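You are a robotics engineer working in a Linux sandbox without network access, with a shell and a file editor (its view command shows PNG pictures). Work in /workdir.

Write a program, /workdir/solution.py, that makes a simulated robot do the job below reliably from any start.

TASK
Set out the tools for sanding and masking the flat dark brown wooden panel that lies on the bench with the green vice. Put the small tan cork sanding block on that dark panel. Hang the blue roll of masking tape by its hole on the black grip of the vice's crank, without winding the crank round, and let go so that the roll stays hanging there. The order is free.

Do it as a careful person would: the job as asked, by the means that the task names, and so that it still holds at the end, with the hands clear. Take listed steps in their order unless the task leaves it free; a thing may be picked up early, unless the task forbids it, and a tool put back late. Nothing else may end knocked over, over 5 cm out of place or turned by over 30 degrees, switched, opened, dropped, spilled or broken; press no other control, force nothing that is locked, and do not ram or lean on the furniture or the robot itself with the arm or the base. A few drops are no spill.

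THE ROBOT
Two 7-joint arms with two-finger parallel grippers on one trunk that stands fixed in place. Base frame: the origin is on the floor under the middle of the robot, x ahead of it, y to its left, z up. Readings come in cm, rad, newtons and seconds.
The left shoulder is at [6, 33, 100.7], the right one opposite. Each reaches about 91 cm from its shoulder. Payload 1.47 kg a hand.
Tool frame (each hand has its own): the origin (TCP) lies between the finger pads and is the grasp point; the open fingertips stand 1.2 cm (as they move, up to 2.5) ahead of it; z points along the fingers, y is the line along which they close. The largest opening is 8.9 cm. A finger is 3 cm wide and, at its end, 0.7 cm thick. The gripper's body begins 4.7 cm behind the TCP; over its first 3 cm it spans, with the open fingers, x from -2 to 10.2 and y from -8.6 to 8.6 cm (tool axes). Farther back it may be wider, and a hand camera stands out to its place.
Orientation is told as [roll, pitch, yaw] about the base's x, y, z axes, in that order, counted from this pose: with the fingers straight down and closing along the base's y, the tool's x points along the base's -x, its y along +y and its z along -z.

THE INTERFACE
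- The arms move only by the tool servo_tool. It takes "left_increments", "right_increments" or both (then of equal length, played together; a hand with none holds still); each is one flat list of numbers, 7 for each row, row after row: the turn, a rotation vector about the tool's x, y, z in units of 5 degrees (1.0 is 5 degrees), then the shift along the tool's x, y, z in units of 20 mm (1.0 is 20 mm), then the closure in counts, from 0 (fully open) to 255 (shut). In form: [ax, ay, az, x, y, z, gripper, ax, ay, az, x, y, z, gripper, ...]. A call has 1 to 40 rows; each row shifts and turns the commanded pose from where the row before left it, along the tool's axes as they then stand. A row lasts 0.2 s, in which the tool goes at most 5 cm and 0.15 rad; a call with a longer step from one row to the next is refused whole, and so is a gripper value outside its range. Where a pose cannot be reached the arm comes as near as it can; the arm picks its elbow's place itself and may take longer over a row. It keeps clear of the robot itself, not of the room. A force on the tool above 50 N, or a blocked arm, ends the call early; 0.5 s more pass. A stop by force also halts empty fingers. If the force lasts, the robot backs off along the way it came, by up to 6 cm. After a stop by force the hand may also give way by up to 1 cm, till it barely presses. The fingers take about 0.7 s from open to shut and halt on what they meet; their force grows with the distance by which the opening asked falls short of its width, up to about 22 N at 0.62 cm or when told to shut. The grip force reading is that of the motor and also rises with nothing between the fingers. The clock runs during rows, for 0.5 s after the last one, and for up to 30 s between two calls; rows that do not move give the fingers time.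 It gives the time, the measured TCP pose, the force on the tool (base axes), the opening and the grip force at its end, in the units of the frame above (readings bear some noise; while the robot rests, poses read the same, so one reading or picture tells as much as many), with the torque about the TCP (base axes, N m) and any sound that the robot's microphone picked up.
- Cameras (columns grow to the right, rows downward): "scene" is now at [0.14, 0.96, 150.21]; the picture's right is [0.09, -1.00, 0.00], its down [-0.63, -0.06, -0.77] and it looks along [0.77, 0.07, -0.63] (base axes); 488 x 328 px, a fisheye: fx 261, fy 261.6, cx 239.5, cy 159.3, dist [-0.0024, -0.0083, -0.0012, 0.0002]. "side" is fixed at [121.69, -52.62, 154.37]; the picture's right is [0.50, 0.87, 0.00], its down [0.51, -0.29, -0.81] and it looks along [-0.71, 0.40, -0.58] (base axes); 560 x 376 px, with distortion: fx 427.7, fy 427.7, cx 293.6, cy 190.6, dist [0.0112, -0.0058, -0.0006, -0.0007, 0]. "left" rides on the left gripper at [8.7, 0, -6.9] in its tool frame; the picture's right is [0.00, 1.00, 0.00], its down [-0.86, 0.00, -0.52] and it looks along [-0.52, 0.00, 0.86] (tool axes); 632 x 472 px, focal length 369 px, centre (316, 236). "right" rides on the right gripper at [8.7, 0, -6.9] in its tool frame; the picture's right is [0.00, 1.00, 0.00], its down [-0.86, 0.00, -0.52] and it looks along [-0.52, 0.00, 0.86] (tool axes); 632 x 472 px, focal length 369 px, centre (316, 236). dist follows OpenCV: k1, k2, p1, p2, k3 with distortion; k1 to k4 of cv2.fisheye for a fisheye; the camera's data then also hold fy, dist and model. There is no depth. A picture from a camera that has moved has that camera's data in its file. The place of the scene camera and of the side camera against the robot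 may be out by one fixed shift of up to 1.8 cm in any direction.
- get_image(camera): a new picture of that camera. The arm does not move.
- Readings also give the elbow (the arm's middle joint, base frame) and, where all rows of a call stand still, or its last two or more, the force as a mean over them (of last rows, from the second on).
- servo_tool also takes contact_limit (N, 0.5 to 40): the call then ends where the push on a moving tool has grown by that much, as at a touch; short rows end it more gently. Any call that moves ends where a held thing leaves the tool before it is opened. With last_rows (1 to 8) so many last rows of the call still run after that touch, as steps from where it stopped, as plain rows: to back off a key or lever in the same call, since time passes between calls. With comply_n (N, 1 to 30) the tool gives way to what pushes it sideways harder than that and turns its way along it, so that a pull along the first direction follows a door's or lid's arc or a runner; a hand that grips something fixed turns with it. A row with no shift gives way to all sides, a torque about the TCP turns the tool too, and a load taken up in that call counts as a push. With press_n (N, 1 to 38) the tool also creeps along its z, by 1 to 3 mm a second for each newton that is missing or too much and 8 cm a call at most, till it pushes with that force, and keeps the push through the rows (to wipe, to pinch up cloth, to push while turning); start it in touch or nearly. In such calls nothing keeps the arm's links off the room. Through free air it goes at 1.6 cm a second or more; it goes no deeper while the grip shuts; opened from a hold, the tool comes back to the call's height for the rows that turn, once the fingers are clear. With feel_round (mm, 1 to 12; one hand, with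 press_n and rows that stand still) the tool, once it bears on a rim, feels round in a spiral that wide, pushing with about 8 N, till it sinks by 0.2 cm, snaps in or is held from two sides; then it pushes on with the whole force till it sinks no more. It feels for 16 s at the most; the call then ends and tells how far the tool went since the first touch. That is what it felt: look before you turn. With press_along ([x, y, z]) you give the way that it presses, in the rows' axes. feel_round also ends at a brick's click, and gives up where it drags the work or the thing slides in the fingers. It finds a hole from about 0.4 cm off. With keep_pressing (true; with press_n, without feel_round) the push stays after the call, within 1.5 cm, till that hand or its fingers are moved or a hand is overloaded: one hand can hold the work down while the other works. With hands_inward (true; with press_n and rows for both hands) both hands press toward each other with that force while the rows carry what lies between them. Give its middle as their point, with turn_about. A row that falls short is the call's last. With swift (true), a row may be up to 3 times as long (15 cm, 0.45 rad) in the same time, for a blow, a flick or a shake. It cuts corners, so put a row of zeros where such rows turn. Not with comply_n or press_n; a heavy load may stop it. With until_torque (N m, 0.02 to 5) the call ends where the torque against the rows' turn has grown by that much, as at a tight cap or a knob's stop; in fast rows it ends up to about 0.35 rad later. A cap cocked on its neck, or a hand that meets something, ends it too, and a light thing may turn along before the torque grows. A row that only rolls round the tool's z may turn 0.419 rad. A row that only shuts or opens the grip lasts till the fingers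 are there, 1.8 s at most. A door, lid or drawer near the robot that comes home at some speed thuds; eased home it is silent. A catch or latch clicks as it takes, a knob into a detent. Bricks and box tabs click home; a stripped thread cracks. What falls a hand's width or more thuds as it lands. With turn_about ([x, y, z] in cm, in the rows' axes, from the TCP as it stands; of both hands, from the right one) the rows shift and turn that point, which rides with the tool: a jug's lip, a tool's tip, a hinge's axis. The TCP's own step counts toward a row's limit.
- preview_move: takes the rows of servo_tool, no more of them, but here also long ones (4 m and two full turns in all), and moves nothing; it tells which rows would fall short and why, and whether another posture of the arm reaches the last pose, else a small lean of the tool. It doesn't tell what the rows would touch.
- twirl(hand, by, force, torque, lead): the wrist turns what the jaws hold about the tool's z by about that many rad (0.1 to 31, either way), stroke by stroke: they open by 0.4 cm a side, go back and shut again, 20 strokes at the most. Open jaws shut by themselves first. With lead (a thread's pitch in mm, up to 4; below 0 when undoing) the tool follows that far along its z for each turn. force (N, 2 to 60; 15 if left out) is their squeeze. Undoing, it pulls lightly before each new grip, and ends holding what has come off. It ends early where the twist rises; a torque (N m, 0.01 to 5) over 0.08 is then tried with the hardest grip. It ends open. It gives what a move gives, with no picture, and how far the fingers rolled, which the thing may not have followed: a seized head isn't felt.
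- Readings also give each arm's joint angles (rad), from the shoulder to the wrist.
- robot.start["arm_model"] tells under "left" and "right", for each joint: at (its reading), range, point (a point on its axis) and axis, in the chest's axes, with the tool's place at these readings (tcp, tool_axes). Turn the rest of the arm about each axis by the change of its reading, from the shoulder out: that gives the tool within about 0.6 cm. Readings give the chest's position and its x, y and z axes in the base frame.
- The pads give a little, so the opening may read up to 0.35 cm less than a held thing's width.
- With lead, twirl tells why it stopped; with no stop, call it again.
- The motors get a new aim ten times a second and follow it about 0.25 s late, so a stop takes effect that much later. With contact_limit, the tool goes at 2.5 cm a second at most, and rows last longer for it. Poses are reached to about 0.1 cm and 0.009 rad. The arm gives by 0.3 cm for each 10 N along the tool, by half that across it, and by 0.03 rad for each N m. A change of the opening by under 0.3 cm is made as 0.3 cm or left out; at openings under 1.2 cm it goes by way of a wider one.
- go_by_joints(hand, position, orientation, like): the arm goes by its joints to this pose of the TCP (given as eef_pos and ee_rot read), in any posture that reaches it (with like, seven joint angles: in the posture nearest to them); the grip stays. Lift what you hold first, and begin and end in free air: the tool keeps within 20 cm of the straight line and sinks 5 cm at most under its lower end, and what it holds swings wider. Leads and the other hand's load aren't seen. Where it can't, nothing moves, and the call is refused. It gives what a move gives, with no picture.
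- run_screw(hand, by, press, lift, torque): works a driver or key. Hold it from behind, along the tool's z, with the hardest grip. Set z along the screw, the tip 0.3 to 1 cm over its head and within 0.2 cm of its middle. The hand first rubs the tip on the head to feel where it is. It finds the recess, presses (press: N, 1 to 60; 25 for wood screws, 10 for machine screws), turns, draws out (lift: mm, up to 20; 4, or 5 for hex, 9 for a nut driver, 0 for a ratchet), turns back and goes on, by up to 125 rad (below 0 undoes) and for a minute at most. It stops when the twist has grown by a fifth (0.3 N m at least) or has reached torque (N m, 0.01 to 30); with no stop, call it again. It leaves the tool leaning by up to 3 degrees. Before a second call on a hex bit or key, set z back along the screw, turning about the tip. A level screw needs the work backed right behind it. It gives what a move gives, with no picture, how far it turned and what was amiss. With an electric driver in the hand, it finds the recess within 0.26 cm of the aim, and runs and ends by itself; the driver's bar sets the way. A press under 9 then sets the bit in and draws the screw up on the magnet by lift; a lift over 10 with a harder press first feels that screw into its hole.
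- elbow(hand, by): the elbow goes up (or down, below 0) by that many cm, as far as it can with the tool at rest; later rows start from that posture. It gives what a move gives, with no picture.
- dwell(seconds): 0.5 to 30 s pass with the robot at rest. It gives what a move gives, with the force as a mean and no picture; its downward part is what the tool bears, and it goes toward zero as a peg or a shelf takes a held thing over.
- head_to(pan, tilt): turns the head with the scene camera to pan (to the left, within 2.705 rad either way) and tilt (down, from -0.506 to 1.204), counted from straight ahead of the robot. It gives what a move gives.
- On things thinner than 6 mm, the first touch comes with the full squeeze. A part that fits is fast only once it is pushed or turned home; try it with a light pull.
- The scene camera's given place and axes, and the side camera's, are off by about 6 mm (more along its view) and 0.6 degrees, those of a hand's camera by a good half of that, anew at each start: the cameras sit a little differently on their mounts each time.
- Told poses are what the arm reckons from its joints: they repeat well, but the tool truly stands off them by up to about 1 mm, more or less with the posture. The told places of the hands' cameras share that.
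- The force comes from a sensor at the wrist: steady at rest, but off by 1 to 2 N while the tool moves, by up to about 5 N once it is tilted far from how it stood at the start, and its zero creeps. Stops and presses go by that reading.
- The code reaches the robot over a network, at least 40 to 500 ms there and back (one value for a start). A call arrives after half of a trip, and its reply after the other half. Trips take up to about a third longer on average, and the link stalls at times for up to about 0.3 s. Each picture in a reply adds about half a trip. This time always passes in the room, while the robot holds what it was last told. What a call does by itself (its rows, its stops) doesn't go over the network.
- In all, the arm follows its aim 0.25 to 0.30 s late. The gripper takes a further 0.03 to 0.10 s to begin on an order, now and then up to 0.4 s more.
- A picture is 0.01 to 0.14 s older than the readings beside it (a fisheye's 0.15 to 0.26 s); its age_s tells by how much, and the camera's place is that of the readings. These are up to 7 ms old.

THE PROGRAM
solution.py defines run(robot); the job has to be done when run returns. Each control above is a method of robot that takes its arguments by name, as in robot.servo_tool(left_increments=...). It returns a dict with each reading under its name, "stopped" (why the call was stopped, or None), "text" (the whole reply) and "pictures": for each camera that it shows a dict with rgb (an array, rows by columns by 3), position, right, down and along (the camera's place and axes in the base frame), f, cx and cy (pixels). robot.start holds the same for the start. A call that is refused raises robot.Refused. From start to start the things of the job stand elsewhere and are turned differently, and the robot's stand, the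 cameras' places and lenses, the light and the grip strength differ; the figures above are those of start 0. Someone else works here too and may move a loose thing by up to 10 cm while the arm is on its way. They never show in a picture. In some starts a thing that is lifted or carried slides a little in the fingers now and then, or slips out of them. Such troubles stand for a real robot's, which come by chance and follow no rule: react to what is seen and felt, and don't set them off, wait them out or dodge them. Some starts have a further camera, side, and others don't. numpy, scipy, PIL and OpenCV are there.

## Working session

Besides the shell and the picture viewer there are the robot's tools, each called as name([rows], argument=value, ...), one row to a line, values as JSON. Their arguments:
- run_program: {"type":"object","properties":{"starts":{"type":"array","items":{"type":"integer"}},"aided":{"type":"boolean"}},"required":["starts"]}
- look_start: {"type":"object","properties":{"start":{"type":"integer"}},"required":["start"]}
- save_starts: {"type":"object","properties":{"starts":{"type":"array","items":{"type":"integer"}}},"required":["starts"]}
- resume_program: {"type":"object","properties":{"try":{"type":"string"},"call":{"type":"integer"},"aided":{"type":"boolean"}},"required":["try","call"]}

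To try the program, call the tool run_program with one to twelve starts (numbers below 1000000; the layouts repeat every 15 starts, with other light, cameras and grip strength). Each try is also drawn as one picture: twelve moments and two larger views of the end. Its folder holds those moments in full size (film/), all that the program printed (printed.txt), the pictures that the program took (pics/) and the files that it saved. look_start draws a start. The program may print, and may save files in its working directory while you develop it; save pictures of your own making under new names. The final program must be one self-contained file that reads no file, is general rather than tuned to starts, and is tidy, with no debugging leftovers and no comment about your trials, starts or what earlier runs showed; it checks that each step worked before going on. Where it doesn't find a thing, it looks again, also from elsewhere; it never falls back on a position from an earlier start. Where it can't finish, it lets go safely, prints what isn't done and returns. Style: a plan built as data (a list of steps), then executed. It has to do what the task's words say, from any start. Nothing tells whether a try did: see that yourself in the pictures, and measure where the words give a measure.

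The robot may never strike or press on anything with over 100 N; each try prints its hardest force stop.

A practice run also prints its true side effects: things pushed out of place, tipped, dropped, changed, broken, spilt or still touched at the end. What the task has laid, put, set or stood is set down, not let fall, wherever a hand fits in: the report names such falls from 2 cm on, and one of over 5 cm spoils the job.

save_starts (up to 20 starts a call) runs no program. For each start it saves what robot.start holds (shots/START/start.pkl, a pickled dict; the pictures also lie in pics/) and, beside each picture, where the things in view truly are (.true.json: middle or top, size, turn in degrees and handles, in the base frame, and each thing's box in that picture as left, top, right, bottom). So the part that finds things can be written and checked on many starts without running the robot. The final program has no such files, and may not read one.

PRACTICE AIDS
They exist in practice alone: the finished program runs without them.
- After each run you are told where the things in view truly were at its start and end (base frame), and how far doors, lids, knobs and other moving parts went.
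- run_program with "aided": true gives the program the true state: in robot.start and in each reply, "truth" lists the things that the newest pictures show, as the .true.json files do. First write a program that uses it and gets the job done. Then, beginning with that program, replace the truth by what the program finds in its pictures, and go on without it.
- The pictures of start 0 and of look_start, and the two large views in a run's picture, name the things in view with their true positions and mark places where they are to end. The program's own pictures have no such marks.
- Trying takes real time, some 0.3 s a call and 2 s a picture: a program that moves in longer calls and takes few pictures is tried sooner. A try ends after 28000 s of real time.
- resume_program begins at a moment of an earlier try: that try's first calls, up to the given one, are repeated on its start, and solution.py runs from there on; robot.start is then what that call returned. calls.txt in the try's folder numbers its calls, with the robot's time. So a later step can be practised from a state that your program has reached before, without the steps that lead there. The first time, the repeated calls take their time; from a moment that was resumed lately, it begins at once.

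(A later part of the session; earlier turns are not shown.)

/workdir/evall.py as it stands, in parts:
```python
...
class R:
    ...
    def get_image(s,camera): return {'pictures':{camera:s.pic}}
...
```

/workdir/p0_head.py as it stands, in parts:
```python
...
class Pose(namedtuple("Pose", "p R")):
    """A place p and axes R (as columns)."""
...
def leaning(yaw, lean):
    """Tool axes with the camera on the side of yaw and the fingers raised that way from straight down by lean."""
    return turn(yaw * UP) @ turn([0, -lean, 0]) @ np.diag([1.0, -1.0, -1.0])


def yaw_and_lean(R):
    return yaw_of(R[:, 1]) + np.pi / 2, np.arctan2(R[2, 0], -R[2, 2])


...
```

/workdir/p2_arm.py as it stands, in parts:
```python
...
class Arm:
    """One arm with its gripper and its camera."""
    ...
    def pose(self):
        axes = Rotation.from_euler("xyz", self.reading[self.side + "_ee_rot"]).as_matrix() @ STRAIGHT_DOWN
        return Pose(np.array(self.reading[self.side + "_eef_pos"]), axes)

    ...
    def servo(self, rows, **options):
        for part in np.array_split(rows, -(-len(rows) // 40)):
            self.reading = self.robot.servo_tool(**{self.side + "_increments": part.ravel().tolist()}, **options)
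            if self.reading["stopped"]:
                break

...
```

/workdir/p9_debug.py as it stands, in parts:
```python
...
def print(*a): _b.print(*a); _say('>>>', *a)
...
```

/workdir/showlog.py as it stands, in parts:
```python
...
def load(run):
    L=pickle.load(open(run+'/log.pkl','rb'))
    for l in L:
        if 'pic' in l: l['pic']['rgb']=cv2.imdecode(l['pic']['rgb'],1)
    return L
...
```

View /workdir/m1027.png

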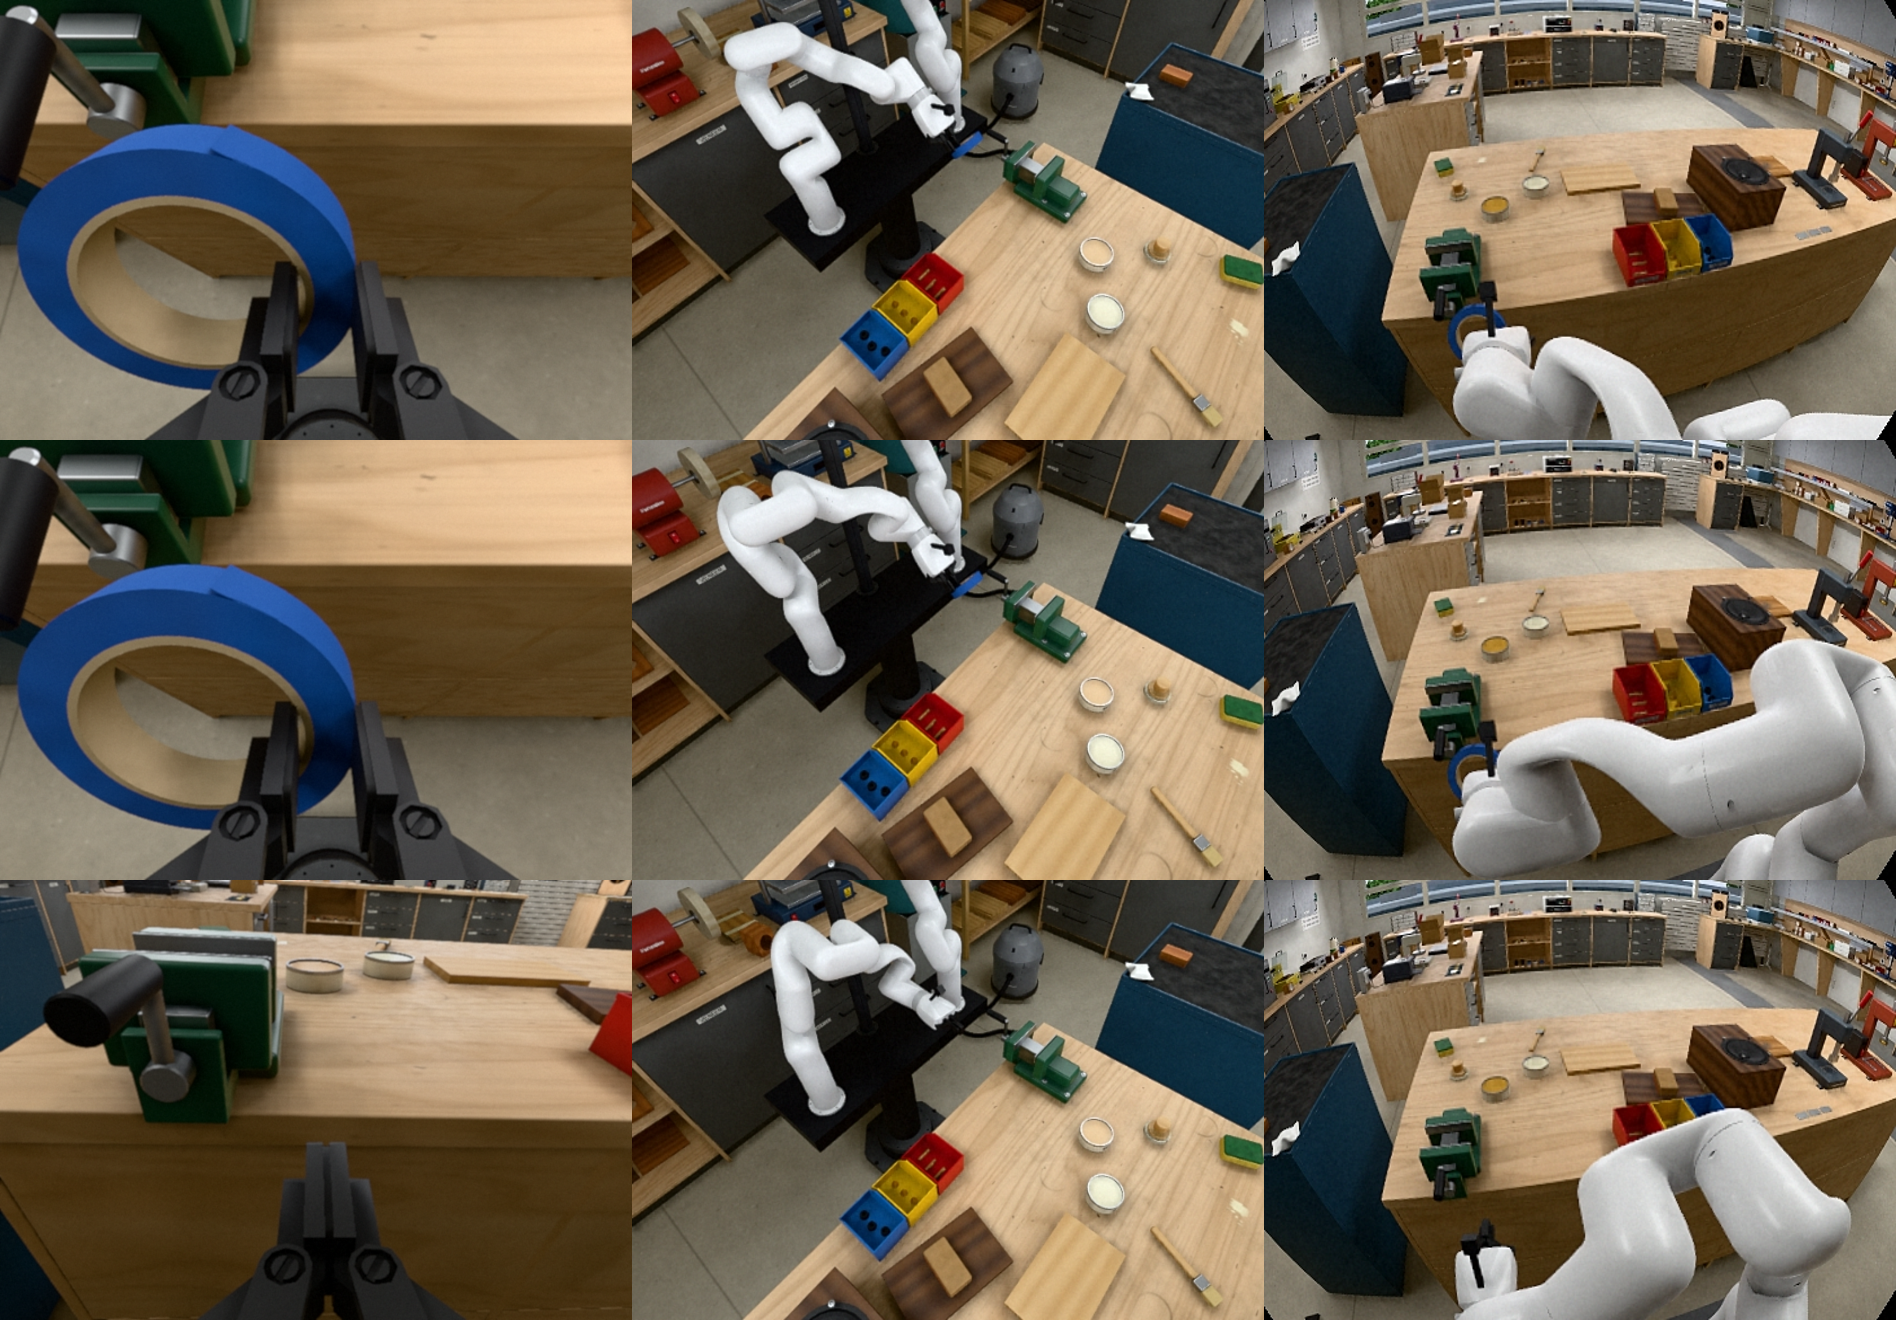

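```bash
cd /workdir && cat > p7_probe.py <<'EOF'

np.set_printoptions(precision=2, suppress=True, linewidth=200)
def _tr(r):
    T = r.get('truth') or []; T = T['things'] if isinstance(T, dict) else T
    return [(t['name'][:8], t['centre'], t.get('yaw'), t.get('tilt')) for t in T if t['name'] in ('masking tape',)]
def run(robot):
    arm = Arm.__new__(Arm)
    arm.robot, arm.side, arm.reading = robot, 'right', robot.start
    arm.closure = 255.0
    def st(tag):
        r = arm.reading
        print(tag, r['clock'], arm.pose.p, np.array(yaw_and_lean(arm.pose.R)), 'q', r['right_joint angles'], 'elbow', r['right_elbow'], 'F', r['right_ft_force'], 'w', arm.opening, r.get('stopped'), [l for l in r['text'].split('\n') if 'reach' in l or 'short' in l or 'longer' in l])
    st('start')
    goal = Pose(np.array([34.05, 10.37, 98.95]), leaning(0, np.pi/2))
    rows = arm.rows([goal], 1.0)
    print(len(rows))
    print(robot.preview_move(right_increments=rows.ravel().tolist())['text'])
    for i, row in enumerate(rows):
        arm.servo(np.array([row])); st(i+1)
    r = robot.get_image(camera='side'); print(_tr(r))
    r = robot.get_image(camera='right')
EOF
cat p0_head.py p1_vision.py p2_arm.py p3_job.py p7_probe.py > solution.py; python -c "import solution"; python - <<'EOF'
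import pickle,glob
s=pickle.load(open(sorted(glob.glob('/workdir/shots/*/start.pkl'))[0],'rb'))
print(s['arm_model']['right']['range'])
EOF
grep -h -A3 "elbow t=" runs/02[5-9]*/out.txt | grep -v fit | grep -v look | cut -c1-170 | head -120
```

```text
[[-3.05433, 3.05433], [-2.02458, 2.05949], [-3.05433, 3.05433], [-0.05236, 3.15905], [-3.05433, 3.05433], [-1.65806, 3.10669], [-3.05433, 3.05433]]
  elbow t=97.2 r p=[ 33.86   2.91 100.03] yl=[0.01 0.88] q=[ 0.57 -0.32  0.59  2.44 -0.93  0.8   1.78] F=[0.5, -0.3, -1.3] w=2.04  
  move t=100.3 r p=[34.03 10.35 98.81] yl=[0.01 1.59] q=[ 0.73  0.35  0.81  2.27 -1.79  1.75  2.49] F=[0.9, -0.1, -1.3] w=1.99   err [ 0.03  0.04 -0.03] top 98.8
--
  elbow t=78.0 r p=[33.69  7.94 99.82] yl=[0.   0.87] q=[ 0.78 -0.1   0.47  2.26 -1.02  0.95  1.88] F=[0.9, -0.7, 0.6] w=2.0  
  move t=80.9 r p=[33.96 15.39 98.83] yl=[-0.    1.58] q=[ 1.06  0.43  0.49  2.07 -1.74  1.69  2.43] F=[1.4, -0.7, 2.1] w=2.0   err [-0.03  0.05  0.  ] top 98.8
--
  elbow t=89.3 r p=[39.03 -1.91 99.54] yl=[0.   0.87] q=[ 0.43 -0.38  0.51  2.53 -0.96  0.62  1.67] F=[0.1, -0.7, -0.5] w=1.96  
  move t=92.2 r p=[39.26  5.3  98.7 ] yl=[0.01 1.57] q=[ 0.39  0.24  0.97  2.41 -1.87  1.61  2.52] F=[-0.1, -1.0, -0.2] w=1.96   err [ 0.02  0.05 -0.02] top 98.7
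--
  elbow t=80.6 r p=[38.92  3.   99.89] yl=[0.02 0.88] q=[ 0.6  -0.21  0.44  2.38 -1.06  0.75  1.78] F=[-1.3, -2.2, 1.4] w=1.88  
  move t=83.5 r p=[38.95 10.37 98.76] yl=[0.01 1.57] q=[ 0.81  0.31  0.58  2.24 -1.84  1.58  2.48] F=[-2.6, -2.0, 3.5] w=1.88   err [-0.09  0.04  0.01] top 98.8
--
  elbow t=108.9 r p=[ 33.14 -21.44  99.93] yl=[-0.79  0.88] q=[ 0.67 -0.64  0.31  2.68 -0.72  1.3   1.98] F=[-0.7, 0.0, -1.1] w=1.98  
  move t=111.7 r p=[ 38.49 -16.41  98.91] yl=[-0.8   1.59] q=[ 0.54  0.14  0.67  2.44 -1.25  1.89  2.62] F=[-0.8, -0.8, -0.7] w=1.98   err [-0.04  0.02  0.03] top 98.9
--
  elbow t=74.3 r p=[33.89  7.97 99.71] yl=[-0.    0.86] q=[ 0.83 -0.1   0.42  2.26 -1.02  0.95  1.88] F=[-0.1, -0.1, -0.9] w=2.0  
  move t=77.2 r p=[34.24 15.3  98.72] yl=[-0.01  1.56] q=[ 1.13  0.41  0.41  2.06 -1.71  1.65  2.44] F=[-0.1, 0.2, -1.5] w=2.0   err [ 0.01 -0.01 -0.02] top 98.7
--
  elbow t=96.5 r p=[33.76  3.25 99.63] yl=[-0.01  0.88] q=[ 0.71 -0.26  0.48  2.42 -0.98  0.87  1.84] F=[0.0, 0.2, -0.7] w=2.04  
  move t=99.4 r p=[34.   10.53 98.77] yl=[-0.01  1.58] q=[ 0.86  0.34  0.68  2.24 -1.74  1.71  2.49] F=[-0.1, 0.4, -0.8] w=2.04   err [-0.03  0.1   0.  ] top 98.8
--
  elbow t=92.4 r p=[33.64  3.21 99.78] yl=[0.   0.88] q=[ 0.76 -0.27  0.43  2.43 -0.99  0.86  1.83] F=[-2.7, -0.8, -0.3] w=1.96  
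  move t=95.2 r p=[33.9  10.53 98.74] yl=[-0.    1.58] q=[ 0.93  0.31  0.59  2.25 -1.73  1.68  2.49] F=[-3.9, -0.6, 0.3] w=1.96   err [-0.01 -0.    0.04] top 98.7
--
  elbow t=160.7 r p=[33.63 -1.99 99.7 ] yl=[-0.    0.88] q=[ 0.81 -0.44  0.32  2.59 -0.97  0.81  1.77] F=[-0.1, -0.1, -1.0] w=2.05  
  move t=163.7 r p=[33.85  5.45 98.85] yl=[-0.01  1.58] q=[ 0.78  0.18  0.73  2.42 -1.7   1.64  2.55] F=[0.0, -0.1, -0.8] w=2.01   err [-0.03  0.08  0.03] top 98.8
--
  elbow t=73.4 r p=[33.44  8.1  99.69] yl=[-0.01  0.87] q=[ 0.83 -0.09  0.44  2.25 -1.03  0.97  1.9 ] F=[0.7, 1.4, -1.8] w=1.96  
  move t=76.2 r p=[33.87 15.54 98.7 ] yl=[-0.01  1.57] q=[ 1.07  0.43  0.48  2.05 -1.73  1.69  2.43] F=[1.6, 2.1, -2.5] w=1.96   err [ 0.    0.01 -0.01] top 98.7
--
  elbow t=86.3 r p=[33.97  3.2  99.84] yl=[-0.    0.88] q=[ 0.45 -0.33  0.7   2.44 -0.89  0.78  1.77] F=[-0.6, -0.1, -1.1] w=2.03  
  move t=89.4 r p=[34.1  10.44 98.74] yl=[-0.01  1.58] q=[ 0.6   0.42  0.96  2.25 -1.82  1.82  2.47] F=[0.0, -0.3, -1.1] w=2.03   err [-0.09  0.05 -0.03] top 98.8
--
  elbow t=74.6 r p=[39.1   8.2  99.85] yl=[0.01 0.88] q=[ 0.75 -0.03  0.39  2.2  -1.1   0.87  1.83] F=[-0.7, 0.2, -0.6] w=1.93  
  move t=77.4 r p=[39.21 15.4  98.74] yl=[0.01 1.57] q=[ 1.    0.42  0.42  2.05 -1.83  1.57  2.43] F=[-0.7, 0.7, -0.2] w=1.93   err [-0.01 -0.    0.  ] top 98.7
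--
  elbow t=73.1 r p=[38.71  2.99 99.9 ] yl=[-0.    0.88] q=[ 0.48 -0.22  0.57  2.38 -1.02  0.75  1.77] F=[-0.2, -0.3, -1.2] w=2.0  
  move t=75.9 r p=[38.84 10.32 98.9 ] yl=[-0.01  1.57] q=[ 0.67  0.36  0.75  2.23 -1.85  1.66  2.46] F=[0.3, -0.3, -0.9] w=2.0   err [-0.02  0.06  0.01] top 98.9
--
  elbow t=185.0 r p=[ 32.92 -21.56  99.67] yl=[-0.79  0.87] q=[ 1.04 -0.61  0.    2.67 -0.84  1.44  2.11] F=[-0.8, 0.4, -1.1] w=2.0  
  move t=187.9 r p=[ 38.32 -16.55  98.68] yl=[-0.79  1.57] q=[ 0.99  0.1   0.22  2.46 -1.23  1.82  2.6 ] F=[-1.0, 0.6, -0.9] w=1.96   err [ 0.03  0.05 -0.01] top 98.7
--
  elbow t=77.5 r p=[ 32.84 -21.74 100.04] yl=[-0.8   0.87] q=[ 0.02 -1.    0.85  2.73 -0.2   1.06  1.51] F=[0.3, 0.1, -0.8] w=2.0  
  move t=80.6 r p=[ 38.35 -16.68  98.87] yl=[-0.8   1.57] q=[-0.51 -0.87  1.61  2.53 -0.73  1.14  2.22] F=[0.7, 1.1, -0.9] w=2.03   err [ 0.02 -0.01 -0.03] top 98.9
--
  elbow t=99.6 r p=[34.06  3.13 99.89] yl=[-0.    0.86] q=[ 0.69 -0.28  0.48  2.42 -0.96  0.84  1.8 ] F=[-0.5, -0.9, 0.2] w=2.0  
  move t=102.6 r p=[34.31 10.44 98.77] yl=[-0.01  1.57] q=[ 0.82  0.33  0.71  2.24 -1.75  1.71  2.48] F=[-1.0, -1.6, 0.9] w=2.0   err [ 0.03  0.01 -0.09] top 98.9
--
  elbow t=175.5 r p=[33.73  3.41 99.82] yl=[-0.01  0.87] q=[ 0.56 -0.29  0.61  2.42 -0.92  0.82  1.79] F=[-0.3, 0.6, -1.3] w=2.01  
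  move t=178.6 r p=[33.92 10.54 98.77] yl=[0.   1.57] q=[ 0.71  0.36  0.84  2.25 -1.78  1.75  2.48] F=[-0.7, 0.7, -1.5] w=2.01   err [ 0.01 -0.01 -0.03] top 98.8
```

resume_program(try="031_start1027", call=97, aided=true)

```text
start 1027: the program ran to its end; ended at 188 s after 14 calls; force stops 0; side effects: masking tape on the floor; picture: runs/035_start1027/film.png
truly, at the start (base frame, cm): cork sanding block middle [74.5, -4.4, 89.7], turned -86.0 degrees; walnut top panel middle [77.9, -48.7, 88.9], turned 77.0 degrees; masking tape middle [54.2, -11.2, 89.2], turned 93.0 degrees; bench vice crank middle [44.9, 15.0, 97.3], turned to 0.0 degrees (shut 0.0, open 2400.0); bench vice jaw middle [52.8, 15.0, 95.4], slid to 0.0 (shut 0.0, open 6.0); wooden dowel middle [53.5, -31.3, 88.7], turned -90.0 degrees; parts bin middle [57.5, -32.0, 91.6], turned -90.0 degrees; wooden dowel middle [57.0, -32.4, 88.7], turned -90.0 degrees; brass spike middle [53.5, -42.4, 89.5], turned -90.0 degrees; wooden dowel middle [60.5, -32.6, 88.7], turned -90.0 degrees; parts bin middle [57.5, -42.5, 91.6], turned -90.0 degrees; brass spike middle [57.0, -42.5, 89.5], turned -90.0 degrees; brass spike middle [60.5, -42.3, 89.5], turned -90.0 degrees; rubber foot middle [53.5, -53.0, 88.8], turned -90.0 degrees; parts bin middle [57.5, -53.0, 91.6], turned -90.0 degrees; rubber foot middle [57.0, -53.6, 88.8], turned -90.0 degrees
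truly, at the end (base frame, cm): cork sanding block middle [77.9, -48.9, 91.5], turned -103.0 degrees; walnut top panel middle [77.9, -48.7, 88.9], turned 77.0 degrees; masking tape middle [39.0, -68.4, 1.2], turned -172.0 degrees; bench vice crank middle [44.9, 15.0, 97.3], turned to -0.0 degrees (shut 0.0, open 2400.0); bench vice jaw middle [52.8, 15.0, 95.4], slid to -0.0 (shut 0.0, open 6.0); wooden dowel middle [53.5, -31.3, 88.7], turned -90.0 degrees
truly, parts that move: bench vice crank turns from 0 (shut) to 2400 (open) degrees: 0 at the start, 0 to 0 on the way, -0 at the end; bench vice jaw slides from 0 (shut) to 60 (open) mm: 0 at the start, 0 to 0 on the way, -0 at the end
start 173.9 [33.94  3.07 99.99] [0.   0.87] q [0.958, -0.258, 0.237, 2.419, -1.023, 0.895, 1.84] elbow [3.51, -34.41, 130.29] F [0.1, -0.2, -1.0] w 1.87 None ['right hand out of reach, approached as far as the arm can: row 1']
11
every row is in reach
1 175.4 [33.95  3.41 99.92] [0.  0.9] q [0.953, -0.244, 0.258, 2.417, -1.066, 0.908, 1.885] elbow [3.7, -34.0, 130.4] F [0.1, -0.6, -0.8] w 1.87 None []
2 176.5 [33.95  3.95 99.84] [0.   0.95] q [0.949, -0.218, 0.288, 2.41, -1.129, 0.937, 1.953] elbow [4.0, -33.3, 130.39] F [0.3, -0.1, -0.9] w 1.87 None []
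3 177.6 [33.98  4.59 99.8 ] [0.   1.02] q [0.948, -0.185, 0.321, 2.403, -1.21, 0.981, 2.04] elbow [4.41, -32.38, 130.41] F [0.5, 0.1, -1.1] w 1.87 None []
4 178.7 [33.96  5.01 99.36] [-0.01  1.08] q [0.951, -0.136, 0.358, 2.391, -1.281, 1.052, 2.119] elbow [4.99, -31.19, 130.39] F [-3.0, -7.9, -3.2] w 1.87 None []
5 179.9 [34.01  5.17 98.86] [-0.03  1.16] q [0.96, -0.073, 0.393, 2.381, -1.353, 1.152, 2.199] elbow [5.9, -29.71, 130.29] F [-6.6, -19.9, -5.6] w 1.87 None []
6 181.0 [34.06  5.35 98.29] [-0.04  1.25] q [0.976, -0.005, 0.419, 2.368, -1.417, 1.258, 2.278] elbow [6.8, -28.02, 130.01] F [-10.5, -32.5, -8.8] w 1.87 None []
7 182.3 [34.06  5.56 97.61] [-0.05  1.33] q [0.993, 0.065, 0.438, 2.365, -1.489, 1.36, 2.361] elbow [7.79, -26.19, 129.58] F [-12.1, -38.0, -9.2] w 1.87 None []
8 183.4 [34.    5.82 97.08] [-0.06  1.41] q [1.018, 0.138, 0.447, 2.351, -1.538, 1.464, 2.419] elbow [8.7, -24.39, 129.11] F [-13.8, -42.0, -10.3] w 1.85 None []
9 185.0 [33.94  6.1  96.49] [-0.06  1.48] q [1.037, 0.202, 0.452, 2.347, -1.587, 1.552, 2.464] elbow [9.42, -22.78, 128.5] F [0.0, 0.3, -0.6] w 0.0 stopped in row 1 (right hand): the arm was blocked; the commanded pose is now the measured one []
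10 185.9 [33.84  6.26 96.47] [-0.06  1.49] q [1.04, 0.213, 0.452, 2.344, -1.595, 1.566, 2.47] elbow [9.5, -22.49, 128.31] F [0.1, 0.1, 0.3] w 0.0 stopped in row 1 (right hand): the held thing left the tool; the commanded pose is now the measured one []
11 187.1 [33.84  6.58 96.42] [-0.06  1.52] q [1.052, 0.244, 0.45, 2.33, -1.613, 1.607, 2.482] elbow [9.79, -21.7, 127.99] F [0.5, -0.2, 0.0] w 0.0 None []
[('masking ', [39.0, -68.4, 1.3], -171.0, 180)]
```

```bash
cd /workdir && cp final_candidate.py solution.py; for d in runs/0*; do if [ -f $d/printed.txt ] && grep -q "While trying to hang" $d/printed.txt; then echo "== $d"; grep "While trying to hang\|NOT DONE" $d/printed.txt | cut -c1-200; fi; done; ls runs | wc -l; cat p8_faults.py
```

```text
== runs/008_start2
While trying to hang the roll of tape on the crank's grip: the grip does not bear the roll where it should
== runs/009_start10
While trying to hang the roll of tape on the crank's grip: the roll has moved
== runs/009_start3
While trying to hang the roll of tape on the crank's grip: the roll has moved
== runs/010_start13
While trying to hang the roll of tape on the crank's grip: the roll met something before it was on the grip
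== runs/010_start7
While trying to hang the roll of tape on the crank's grip: the roll has moved
== runs/011_start19
While trying to hang the roll of tape on the crank's grip: the right arm fell short of its aim
While trying to hang the roll of tape on the crank's grip: the right arm fell short of its aim
== runs/013_start113
While trying to hang the roll of tape on the crank's grip: the right arm fell short of its aim
== runs/013_start115
While trying to hang the roll of tape on the crank's grip: the roll has moved
== runs/013_start118
While trying to hang the roll of tape on the crank's grip: the roll has moved
== runs/014_start128
While trying to hang the roll of tape on the crank's grip: the right arm fell short of its aim
== runs/014_start130
While trying to hang the roll of tape on the crank's grip: the roll has moved
== runs/017_start152
While trying to hang the roll of tape on the crank's grip: the roll has moved
While trying to hang the roll of tape on the crank's grip: the grip does not bear the roll where it should
NOT DONE: put the cork block on the dark panel
== runs/017_start160
While trying to hang the roll of tape on the crank's grip: the roll has moved
== runs/022_start180
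While trying to hang the roll of tape on the crank's grip: FAULT drop
== runs/022_start181
While trying to hang the roll of tape on the crank's grip: FAULT drop
== runs/022_start185
While trying to hang the roll of tape on the crank's grip: FAULT drop
== runs/022_start187
While trying to hang the roll of tape on the crank's grip: FAULT drop
== runs/022_start194
While trying to hang the roll of tape on the crank's grip: FAULT drop
NOT DONE: put the cork block on the dark panel
== runs/022_start208
While trying to hang the roll of tape on the crank's grip: FAULT drop
While trying to hang the roll of tape on the crank's grip: the roll does not lie square in the fingers
NOT DONE: put the cork block on the dark panel
== runs/023_start208
While trying to hang the roll of tape on the crank's grip: stopped in row 5 (right hand): the held thing left the tool; the commanded pose is now the measured one
== runs/024_start234
While trying to hang the roll of tape on the crank's grip: FAULT blind
== runs/024_start235
While trying to hang the roll of tape on the crank's grip: FAULT blind
== runs/024_start236
While trying to hang the roll of tape on the crank's grip: FAULT blind
== runs/024_start237
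While trying to hang the roll of tape on the crank's grip: FAULT blind
== runs/026_start1003
While trying to hang the roll of tape on the crank's grip: the roll has moved
While trying to hang the roll of tape on the crank's grip: stopped in row 7 (right hand): the held thing left the tool; the commanded pose is now the measured one
== runs/026_start1005
While trying to hang the roll of tape on the crank's grip: the roll has moved
While trying to hang the roll of tape on the crank's grip: stopped in row 8 (right hand): the held thing left the tool; the commanded pose is now the measured one
== runs/031_start1027
While trying to hang the roll of tape on the crank's grip: stopped in row 11 (right hand): the force on the tool passed its limit at 54 N (the readings are from after the stop); the commanded pose is 
While trying to hang the roll of tape on the crank's grip: the roll is nowhere to be seen
NOT DONE: hang the roll of tape on the crank's grip
143


# ======== fault injection (development only)
import os as _os
_rng = np.random.default_rng()
_F = dict(block=1, roll=0)
_B = dict(block=2, roll=2)
_travel = Job.travel
def _faulty_travel(job, goal):
    if job.held and _F[job.held] > 0 and ('lay_on' in _TAG[0] or 'carry' in _TAG[0]):
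        _F[job.held] -= 1
        body = np.vstack([hand_balls(job.arm.opening), balls(job.hold.points(SHAPES[job.held].hulls[0]))])
        path = route(job.arm, goal, body, job.obstacles(-np.inf))
        P = np.array([h.times(job.hold).p for h in path])
        if job.held == 'block':
            out = np.max(np.abs(job.things['panel'].local(P)[:, :2]) - PANEL_SIZE[:2] / 2, 1)
            d = _rng.uniform(-0.5, 2.5); k = int(np.argmin(np.abs(out - d)))
        else:
            ok = np.flatnonzero(job.things['grip'].local(P)[:, 0] > BENCH_EDGE + 6); k = int(_rng.choice(ok)) if len(ok) else 0
        job.arm.move(*path[:k + 1]); _say('FAULT drop', job.held, P[k])
        job.arm.grip(HANDLING[job.held].release); job.arm.grip(0)
        raise Trouble('FAULT drop')
    _travel(job, goal)
Job.travel = _faulty_travel
_mh = Job.measure_hold
def _faulty_hold(job):
    if _B[job.held] > 0 and ('lay_on' in _TAG[0] or 'carry' in _TAG[0]):
        _B[job.held] -= 1; raise Trouble('FAULT blind')
    _mh(job)
Job.measure_hold = _faulty_hold
```

```bash
cd /workdir && for d in runs/0*; do if [ -f $d/out.txt ]; then awk -v d=$d '/^== pick_up roll/{on=1; printf "\n%s:", d} /^== check_hanging/{on=0} /^== locate/{on=0} on && /^  hold/{printf " %s", $0}' $d/out.txt; fi; done | sed 's/  */ /g; s/hold //g; s/runs.//' | cut -c1-200
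```

```text
008_start2: [ 0.21 -4.41 1.56] tilt 0.01 [ 0.24 -4.31 1.51] tilt -0.0 [ 0.26 -4.35 1.46] tilt -0.01 [ 0.23 -4.4 1.53] tilt 0.0
008_start2: [ 0.16 -4.46 1.6 ] tilt 0.0 [ 0.24 -4.4 1.53] tilt -0.01 [ 0.27 -4.36 1.47] tilt -0.01
009_start0: [ 0.13 -4.42 1.59] tilt 0.0 [ 0.1 -4.29 1.57] tilt -0.0 [ 0.09 -4.26 1.53] tilt -0.01
009_start1: [ 0.09 -4.39 1.46] tilt 0.01 [ 0.13 -4.34 1.57] tilt -0.0 [ 0.11 -4.34 1.58] tilt -0.01
009_start10:
009_start10: [ 0.1 -4.35 1.62] tilt -0.01 [ 0.15 -4.32 1.51] tilt -0.01 [ 0.17 -4.3 1.53] tilt -0.01
009_start3:
009_start3: [ 0.31 -4.41 1.47] tilt 0.01 [ 0.32 -4.39 1.66] tilt -0.01 [ 0.32 -4.36 1.67] tilt -0.01
009_start4: [ 0.05 -4.45 1.6 ] tilt 0.0 [-0.03 -4.38 2.1 ] tilt -0.0 [ 0.04 -4.36 2.1 ] tilt -0.01
009_start5: [ 0.17 -4.34 1.54] tilt 0.01 [ 0.17 -4.36 1.53] tilt 0.0 [ 0.17 -4.39 1.41] tilt 0.0
010_start11: [ 0.2 -4.48 1.45] tilt 0.01 [ 0.27 -4.41 1.48] tilt -0.0 [ 0.26 -4.35 1.47] tilt -0.01
010_start12: [ 0.01 -4.44 1.49] tilt 0.02 [-0.03 -4.35 1.45] tilt 0.01 [-0. -4.34 1.46] tilt -0.0
010_start13: [ 0.08 -4.38 1.38] tilt 0.01 [ 0.02 -4.37 1.07] tilt -0.0 [ 0.08 -4.35 1.15] tilt 0.0
010_start13: [ 0.12 -4.35 1.43] tilt 0.01 [ 0.16 -4.34 1.46] tilt -0.01 [ 0.15 -4.29 1.48] tilt -0.02
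010_start14: [ 0.39 -4.46 1.65] tilt -0.0 [ 0.34 -4.37 2.41] tilt -0.01 [ 0.33 -4.33 2.42] tilt -0.02
010_start6: [ 0.15 -4.31 1.34] tilt 0.0 [ 0.13 -4.31 1.26] tilt -0.0 [ 0.13 -4.32 1.24] tilt -0.01
010_start7:
010_start7: [ 0.04 -4.39 1.55] tilt 0.02 [ 0.15 -4.32 1.54] tilt -0.0 [ 0.15 -4.3 1.54] tilt -0.01
010_start8: [ 0.06 -4.36 1.78] tilt 0.01 [ 0.1 -4.3 1.74] tilt -0.0 [ 0.09 -4.29 1.76] tilt -0.01
010_start9: [ 0.21 -4.33 1.75] tilt -0.0 [ 0.19 -4.28 1.61] tilt 0.0 [ 0.25 -4.25 1.62] tilt -0.01
011_start15: [ 0.03 -4.48 1.59] tilt 0.01 [ 0.06 -4.47 1.53] tilt 0.0 [ 0.05 -4.44 1.6 ] tilt -0.0
011_start16: [ 0.01 -4.41 1.59] tilt 0.0 [ 0.06 -4.37 1.48] tilt -0.0 [ 0.05 -4.39 1.41] tilt -0.0
011_start19: [ 0.04 -4.46 1.52] tilt 0.0 [ 0.11 -4.32 2.03] tilt 0.01
011_start19: [ 0.06 -4.45 1.44] tilt 0.01 [ 0.05 -4.41 1.47] tilt 0.0
011_start19: [ 0.04 -4.46 1.55] tilt -0.0 [ 0.01 -4.37 1.47] tilt -0.0 [ 0.12 -4.37 1.51] tilt -0.01
011_start22: [ 0.15 -4.35 1.59] tilt -0.0 [ 0.14 -4.32 1.52] tilt -0.01 [ 0.14 -4.34 1.53] tilt -0.02
011_start23: [ 0.12 -4.4 1.5 ] tilt 0.01 [ 0.02 -4.38 1.55] tilt -0.01 [ 0.01 -4.39 1.55] tilt -0.01
011_start25: [ 0.06 -4.45 1.44] tilt 0.01 [-0.03 -4.43 1.39] tilt 0.0 [-0.04 -4.37 1.43] tilt -0.01
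011_start28: [-0.03 -4.44 1.51] tilt 0.01 [ 0.02 -4.37 1.38] tilt 0.0 [ 0.03 -4.45 1.33] tilt -0.01
011_start29: [ 0.27 -4.45 1.58] tilt -0.0 [ 0.31 -4.35 1.5 ] tilt -0.01 [ 0.31 -4.34 1.43] tilt -0.02
013_start105: [ 0.11 -4.35 1.52] tilt 0.01 [ 0.14 -4.32 1.36] tilt 0.0 [ 0.19 -4.28 1.42] tilt -0.0
013_start106: [ 0.02 -4.38 1.49] tilt 0.01 [ 0.01 -4.42 1.4 ] tilt 0.0 [-0.02 -4.4 1.47] tilt -0.0
013_start109: [ 0.09 -4.37 1.54] tilt -0.0 [ 0.06 -4.32 1.36] tilt -0.01 [ 0.07 -4.3 1.41] tilt -0.01
013_start112: [ 0.22 -4.4 1.47] tilt 0.0 [ 0.23 -4.36 1.45] tilt -0.01 [ 0.23 -4.39 1.4 ] tilt -0.01
013_start113: [ 0.08 -4.4 1.46] tilt 0.01 [ 0.05 -4.37 1.41] tilt 0.0 [ 0.02 -4.39 1.92] tilt 0.0
013_start113: [ 0.16 -4.41 1.47] tilt 0.01 [ 0.2 -4.39 1.52] tilt -0.01 [ 0.18 -4.37 1.5 ] tilt -0.01
013_start115:
013_start115: [ 0.22 -4.4 1.62] tilt -0.0 [ 0.24 -4.26 1.52] tilt -0.01 [ 0.22 -4.26 1.48] tilt -0.01
013_start118:
013_start118: [ 0.26 -4.42 1.52] tilt -0.0 [ 0.23 -4.43 1.47] tilt -0.01 [ 0.22 -4.42 1.48] tilt -0.02
013_start119: [ 0.24 -4.44 1.57] tilt 0.01 [ 0.24 -4.37 1.51] tilt 0.0 [ 0.23 -4.39 1.52] tilt -0.0
014_start109: [ 0.12 -4.37 1.55] tilt -0.0 [ 0.13 -4.34 1.42] tilt -0.01 [ 0.09 -4.33 1.4 ] tilt -0.01
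014_start112: [ 0.08 -4.46 1.48] tilt 0.0 [ 0.04 -4.43 1.42] tilt -0.01 [ 0.11 -4.39 1.43] tilt -0.01
014_start113: [ 0.08 -4.39 1.56] tilt 0.01 [ 0.03 -4.37 1.52] tilt 0.0 [-0.05 -4.35 1.56] tilt -0.01
014_start120: [ 0.13 -4.37 1.53] tilt 0.0 [ 0.16 -4.31 1.55] tilt -0.01 [ 0.14 -4.3 1.57] tilt -0.01
014_start127: [ 0.07 -4.37 1.34] tilt 0.0 [ 0.08 -4.32 1.32] tilt -0.01 [ 0.09 -4.3 1.32] tilt -0.01
014_start128: [ 0.11 -4.38 1.53] tilt 0.01 [-0.05 -4.4 0.83] tilt -0.0 [-0.02 -4.4 0.85] tilt 0.0
014_start128: [ 0.15 -4.42 1.51] tilt 0.01 [ 0.01 -4.39 1.61] tilt 0.0 [ 0.01 -4.34 1.65] tilt -0.0
014_start130:
014_start130: [ 0.16 -4.41 1.6 ] tilt 0.01 [ 0.17 -4.41 1.58] tilt -0.0 [ 0.18 -4.41 1.55] tilt -0.01
014_start134: [ 0.23 -4.4 1.81] tilt -0.0 [ 0.14 -4.28 2.05] tilt 0.0 [ 0.17 -4.26 2.02] tilt -0.0
016_start128: [ 0.09 -4.41 1.46] tilt 0.01 [-0.02 -4.4 1.65] tilt -0.0 [-0.02 -4.41 1.65] tilt 0.0
016_start135: [ 0.11 -4.34 1.58] tilt 0.02 [ 0.14 -4.28 1.42] tilt 0.01 [ 0.17 -4.26 1.46] tilt 0.01
016_start139: [-0.06 -4.47 1.53] tilt 0.02 [-0.09 -4.39 1.46] tilt 0.01 [-0.09 -4.39 1.44] tilt 0.01
016_start142: [ 0.13 -4.33 1.49] tilt 0.01 [ 0.1 -4.32 1.44] tilt 0.01 [ 0.13 -4.32 1.41] tilt -0.0
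016_start143: [ 0.03 -4.49 1.45] tilt -0.0 [ 0.13 -4.41 1.41] tilt -0.01 [ 0.09 -4.38 1.37] tilt -0.01
016_start149: [ 0.28 -4.44 1.51] tilt 0.0 [ 0.29 -4.4 1.46] tilt -0.0 [ 0.31 -4.42 1.4 ] tilt -0.0
017_start151: [ 0.02 -4.41 1.53] tilt 0.01 [ 0.14 -4.36 1.58] tilt -0.02 [ 0.21 -4.31 1.63] tilt -0.02
017_start152:
017_start152: [ 0.17 -4.42 1.44] tilt 0.0 [ 0.11 -4.4 1.46] tilt -0.0 [ 0.09 -4.41 1.46] tilt -0.0 [ 0.17 -4.42 1.47] tilt 0.0
017_start152: [ 0.3 -4.41 1.41] tilt 0.01 [ 0.26 -4.37 1.41] tilt 0.0 [ 0.23 -4.38 1.43] tilt -0.0
017_start153: [ 0.18 -4.34 1.5 ] tilt -0.0 [ 0.19 -4.32 1.35] tilt -0.0 [ 0.18 -4.29 1.34] tilt -0.01
017_start155: [ 0.12 -4.43 1.46] tilt 0.0 [ 0.26 -4.4 2.22] tilt -0.01 [ 0.27 -4.4 2.25] tilt -0.01
017_start156: [ 0.04 -4.45 1.74] tilt 0.01 [-0.06 -4.38 1.75] tilt -0.0 [-0.03 -4.43 1.74] tilt -0.01
017_start159: [ 0.21 -4.41 1.36] tilt 0.01 [ 0.15 -4.32 1.34] tilt 0.0 [ 0.16 -4.31 1.35] tilt -0.0
017_start160:
017_start160: [ 0.02 -4.44 1.61] tilt 0.01 [ 0.04 -4.36 2.18] tilt -0.0 [ 0.02 -4.38 2.18] tilt -0.0
017_start161: [ 0.23 -4.39 1.44] tilt -0.0 [ 0.26 -4.41 1.84] tilt -0.01 [ 0.3 -4.39 1.86] tilt -0.01
017_start162: [ 0.06 -4.5 1.54] tilt -0.01 [ 0.02 -4.41 1.45] tilt -0.01 [ 0.06 -4.36 1.49] tilt -0.02
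017_start163: [ 0.1 -4.41 1.56] tilt 0.0 [ 0.11 -4.33 1.59] tilt -0.01 [ 0.15 -4.33 1.55] tilt -0.01
021_start152: [ 0.16 -4.42 1.25] tilt -0.0 [ 0.05 -4.36 1.28] tilt -0.0 [ 0.14 -4.33 1.27] tilt -0.01
021_start173: [ 0.04 -4.41 1.51] tilt 0.01 [-0.03 -4.35 2.13] tilt -0.01 [-0.03 -4.34 2.18] tilt -0.01
021_start174: [ 0.03 -4.48 1.55] tilt -0.0 [-0.05 -4.38 1.77] tilt -0.01 [-0.01 -4.41 1.74] tilt -0.01
021_start184: [ 0.18 -4.34 1.55] tilt -0.0 [ 0.14 -4.33 1.49] tilt -0.01 [ 0.18 -4.31 1.5 ] tilt -0.01
021_start197: [ 0.28 -4.4 1.51] tilt 0.01 [ 0.19 -4.27 1.71] tilt 0.0 [ 0.24 -4.26 1.68] tilt 0.0
021_start209: [ 0.29 -4.43 1.43] tilt -0.0 [ 0.31 -4.41 1.41] tilt -0.01 [ 0.3 -4.43 1.41] tilt -0.01
021_start218: [ 0.15 -4.43 1.45] tilt -0.0 [ 0.14 -4.38 1.37] tilt -0.0 [ 0.17 -4.33 1.37] tilt -0.01
021_start221: [ 0.12 -4.3 1.47] tilt 0.0 [ 0.14 -4.29 1.87] tilt -0.0 [ 0.11 -4.28 1.91] tilt -0.0
022_start180: [ 0.09 -4.44 1.48] tilt 0.0
022_start180: [ 0.18 -4.43 1.47] tilt -0.0 [ 0.23 -4.33 1.41] tilt -0.01 [ 0.23 -4.31 1.43] tilt -0.02
022_start181: [ 0.05 -4.4 1.54] tilt 0.0
022_start181: [ 0.05 -4.41 1.51] tilt 0.01 [ 0.01 -4.39 1.65] tilt -0.01 [ 0. -4.41 1.64] tilt -0.01
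022_start185: [ 0.15 -4.41 1.44] tilt 0.01
022_start185: [ 0. -4.4 1.41] tilt 0.02 [-0.06 -4.41 1.44] tilt 0.0 [-0.04 -4.41 1.41] tilt 0.0
022_start187: [ 0.16 -4.45 1.49] tilt -0.0
022_start187: [ 0.14 -4.37 1.37] tilt -0.0 [ 0.03 -4.28 1.3 ] tilt -0.0 [ 0.17 -4.31 0.79] tilt -0.01
022_start194: [ 0.33 -4.46 1.61] tilt 0.01
022_start194: [ 0.12 -4.45 1.53] tilt 0.0 [ 0.12 -4.44 1.38] tilt -0.0 [ 0.17 -4.43 1.36] tilt -0.01
022_start208: [ 0.02 -4.39 1.49] tilt -0.01
022_start208: [-0.03 -4.54 1.51] tilt -0.0
022_start208: [ 0.21 -4.4 1.47] tilt 0.0 [ 0.23 -4.39 1.43] tilt -0.0 [ 0.21 -4.35 1.46] tilt -0.01
023_start185: [ 0.15 -4.41 1.44] tilt 0.01 [ 0.15 -4.36 1.5 ] tilt -0.0 [ 0.14 -4.37 1.5 ] tilt -0.0
023_start194: [ 0.28 -4.46 1.48] tilt 0.0 [ 0.22 -4.43 1.42] tilt -0.01 [ 0.28 -4.42 1.33] tilt -0.01
023_start208: [ 0. -4.43 1.5 ] tilt -0.01
023_start208: [ 0.14 -4.37 1.49] tilt -0.0 [ 0.14 -4.31 1.53] tilt -0.01 [ 0.11 -4.33 1.19] tilt -0.01
023_start231: [ 0.08 -4.45 1.39] tilt 0.0 [ 0.07 -4.39 1.4 ] tilt -0.0 [ 0.05 -4.41 1.39] tilt -0.01
023_start232: [ 0.14 -4.38 1.49] tilt 0.01 [ 0.1 -4.32 1.42] tilt -0.0 [ 0.13 -4.31 1.43] tilt -0.0
023_start233: [ 0.09 -4.4 1.6 ] tilt -0.0 [ 0.01 -4.38 1.56] tilt -0.01 [ 0.04 -4.35 1.59] tilt -0.01
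024_start234: [-0.03 -4.44 1.5 ] tilt -0.0 [-0.03 -4.44 1.5 ] tilt -0.0 [-0.03 -4.44 1.5 ] tilt -0.0
024_start234: [ 0.11 -4.41 1.51] tilt -0.01 [ 0.06 -4.4 1.48] tilt -0.01 [ 0.07 -4.42 1.51] tilt -0.02
024_start235: [ 0.03 -4.44 1.57] tilt 0.0 [ 0.03 -4.44 1.57] tilt 0.0 [ 0.03 -4.44 1.57] tilt 0.0
024_start235: [ 0.08 -4.48 1.92] tilt 0.0 [-0.05 -4.39 1.67] tilt -0.0 [-0.05 -4.39 1.63] tilt -0.01
024_start236: [ 0.22 -4.43 1.48] tilt 0.0 [ 0.22 -4.43 1.48] tilt 0.0 [ 0.22 -4.43 1.48] tilt 0.0
024_start236: [ 0.11 -4.4 1.41] tilt 0.01 [ 0.14 -4.34 1.4 ] tilt -0.0 [ 0.09 -4.36 1.37] tilt -0.0
024_start237: [-0.01 -4.45 1.54] tilt 0.01 [-0.01 -4.45 1.54] tilt 0.01 [-0.01 -4.45 1.54] tilt 0.01
024_start237: [ 0. -4.44 1.48] tilt 0.01 [ 0.12 -4.3 1.56] tilt -0.01 [ 0.13 -4.26 1.57] tilt -0.01
025_start240: [ 0.04 -4.46 1.55] tilt 0.01 [ 0.03 -4.35 1.46] tilt 0.0 [ 0.05 -4.39 1.46] tilt -0.0
025_start241: [ 0.07 -4.42 1.57] tilt 0.0 [ 0.07 -4.32 1.5 ] tilt -0.01 [ 0.14 -4.36 1.49] tilt -0.01
025_start242: [ 0.18 -4.39 1.33] tilt -0.0 [ 0.17 -4.35 1.33] tilt -0.01 [ 0.17 -4.36 1.34] tilt -0.01
025_start243: [ 0.14 -4.37 1.62] tilt 0.01 [ 0.17 -4.32 1.52] tilt -0.0 [ 0.21 -4.34 1.54] tilt -0.01
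025_start244: [-0. -4.38 1.45] tilt 0.01 [-0.05 -4.4 1.85] tilt -0.01 [-0.05 -4.38 1.89] tilt -0.0
025_start245: [ 0.17 -4.38 1.45] tilt -0.01 [-0. -4.35 2.12] tilt -0.01 [ 0.02 -4.41 2.04] tilt -0.02
025_start246: [ 0.12 -4.4 1.34] tilt 0.01 [ 0.04 -4.39 1.25] tilt 0.0 [ 0.06 -4.37 1.27] tilt 0.0
025_start247: [ 0.2 -4.37 1.55] tilt 0.0 [ 0.11 -4.33 1.49] tilt -0.0 [ 0.17 -4.31 1.5 ] tilt -0.0
025_start248: [ 0.06 -4.48 1.51] tilt 0.01 [-0.08 -4.46 1.52] tilt 0.0 [-0.01 -4.46 1.53] tilt 0.0
025_start249: [ 0.18 -4.37 1.4 ] tilt 0.0 [ 0.23 -4.34 1.33] tilt -0.0 [ 0.21 -4.33 1.35] tilt -0.01
025_start250: [ 0.12 -4.44 1.38] tilt 0.01 [ 0.06 -4.34 1.39] tilt -0.0 [ 0.07 -4.37 1.38] tilt -0.0
025_start251: [ 0.16 -4.38 1.48] tilt 0.0 [ 0.19 -4.31 1.31] tilt 0.0 [ 0.22 -4.3 1.3 ] tilt -0.01
029_start253: [ 0.01 -4.45 1.54] tilt 0.0 [-0.01 -4.38 1.53] tilt -0.0 [-0.02 -4.41 1.51] tilt -0.01
029_start254: [ 0.2 -4.46 1.48] tilt 0.0 [ 0.11 -4.34 1.54] tilt 0.0 [ 0.17 -4.32 1.45] tilt -0.0
029_start259: [-0. -4.43 1.59] tilt 0.0 [ 0.01 -4.36 1.52] tilt -0.0 [ 0. -4.36 1.55] tilt -0.01
029_start261: [ 0.05 -4.37 1.45] tilt -0.0 [ 0.05 -4.39 2.45] tilt -0.02 [ 0.05 -4.39 2.45] tilt -0.01
029_start265: [ 0.11 -4.39 1.52] tilt -0.0 [ 0.06 -4.38 1.5 ] tilt -0.0 [ 0.07 -4.36 1.49] tilt -0.01
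```

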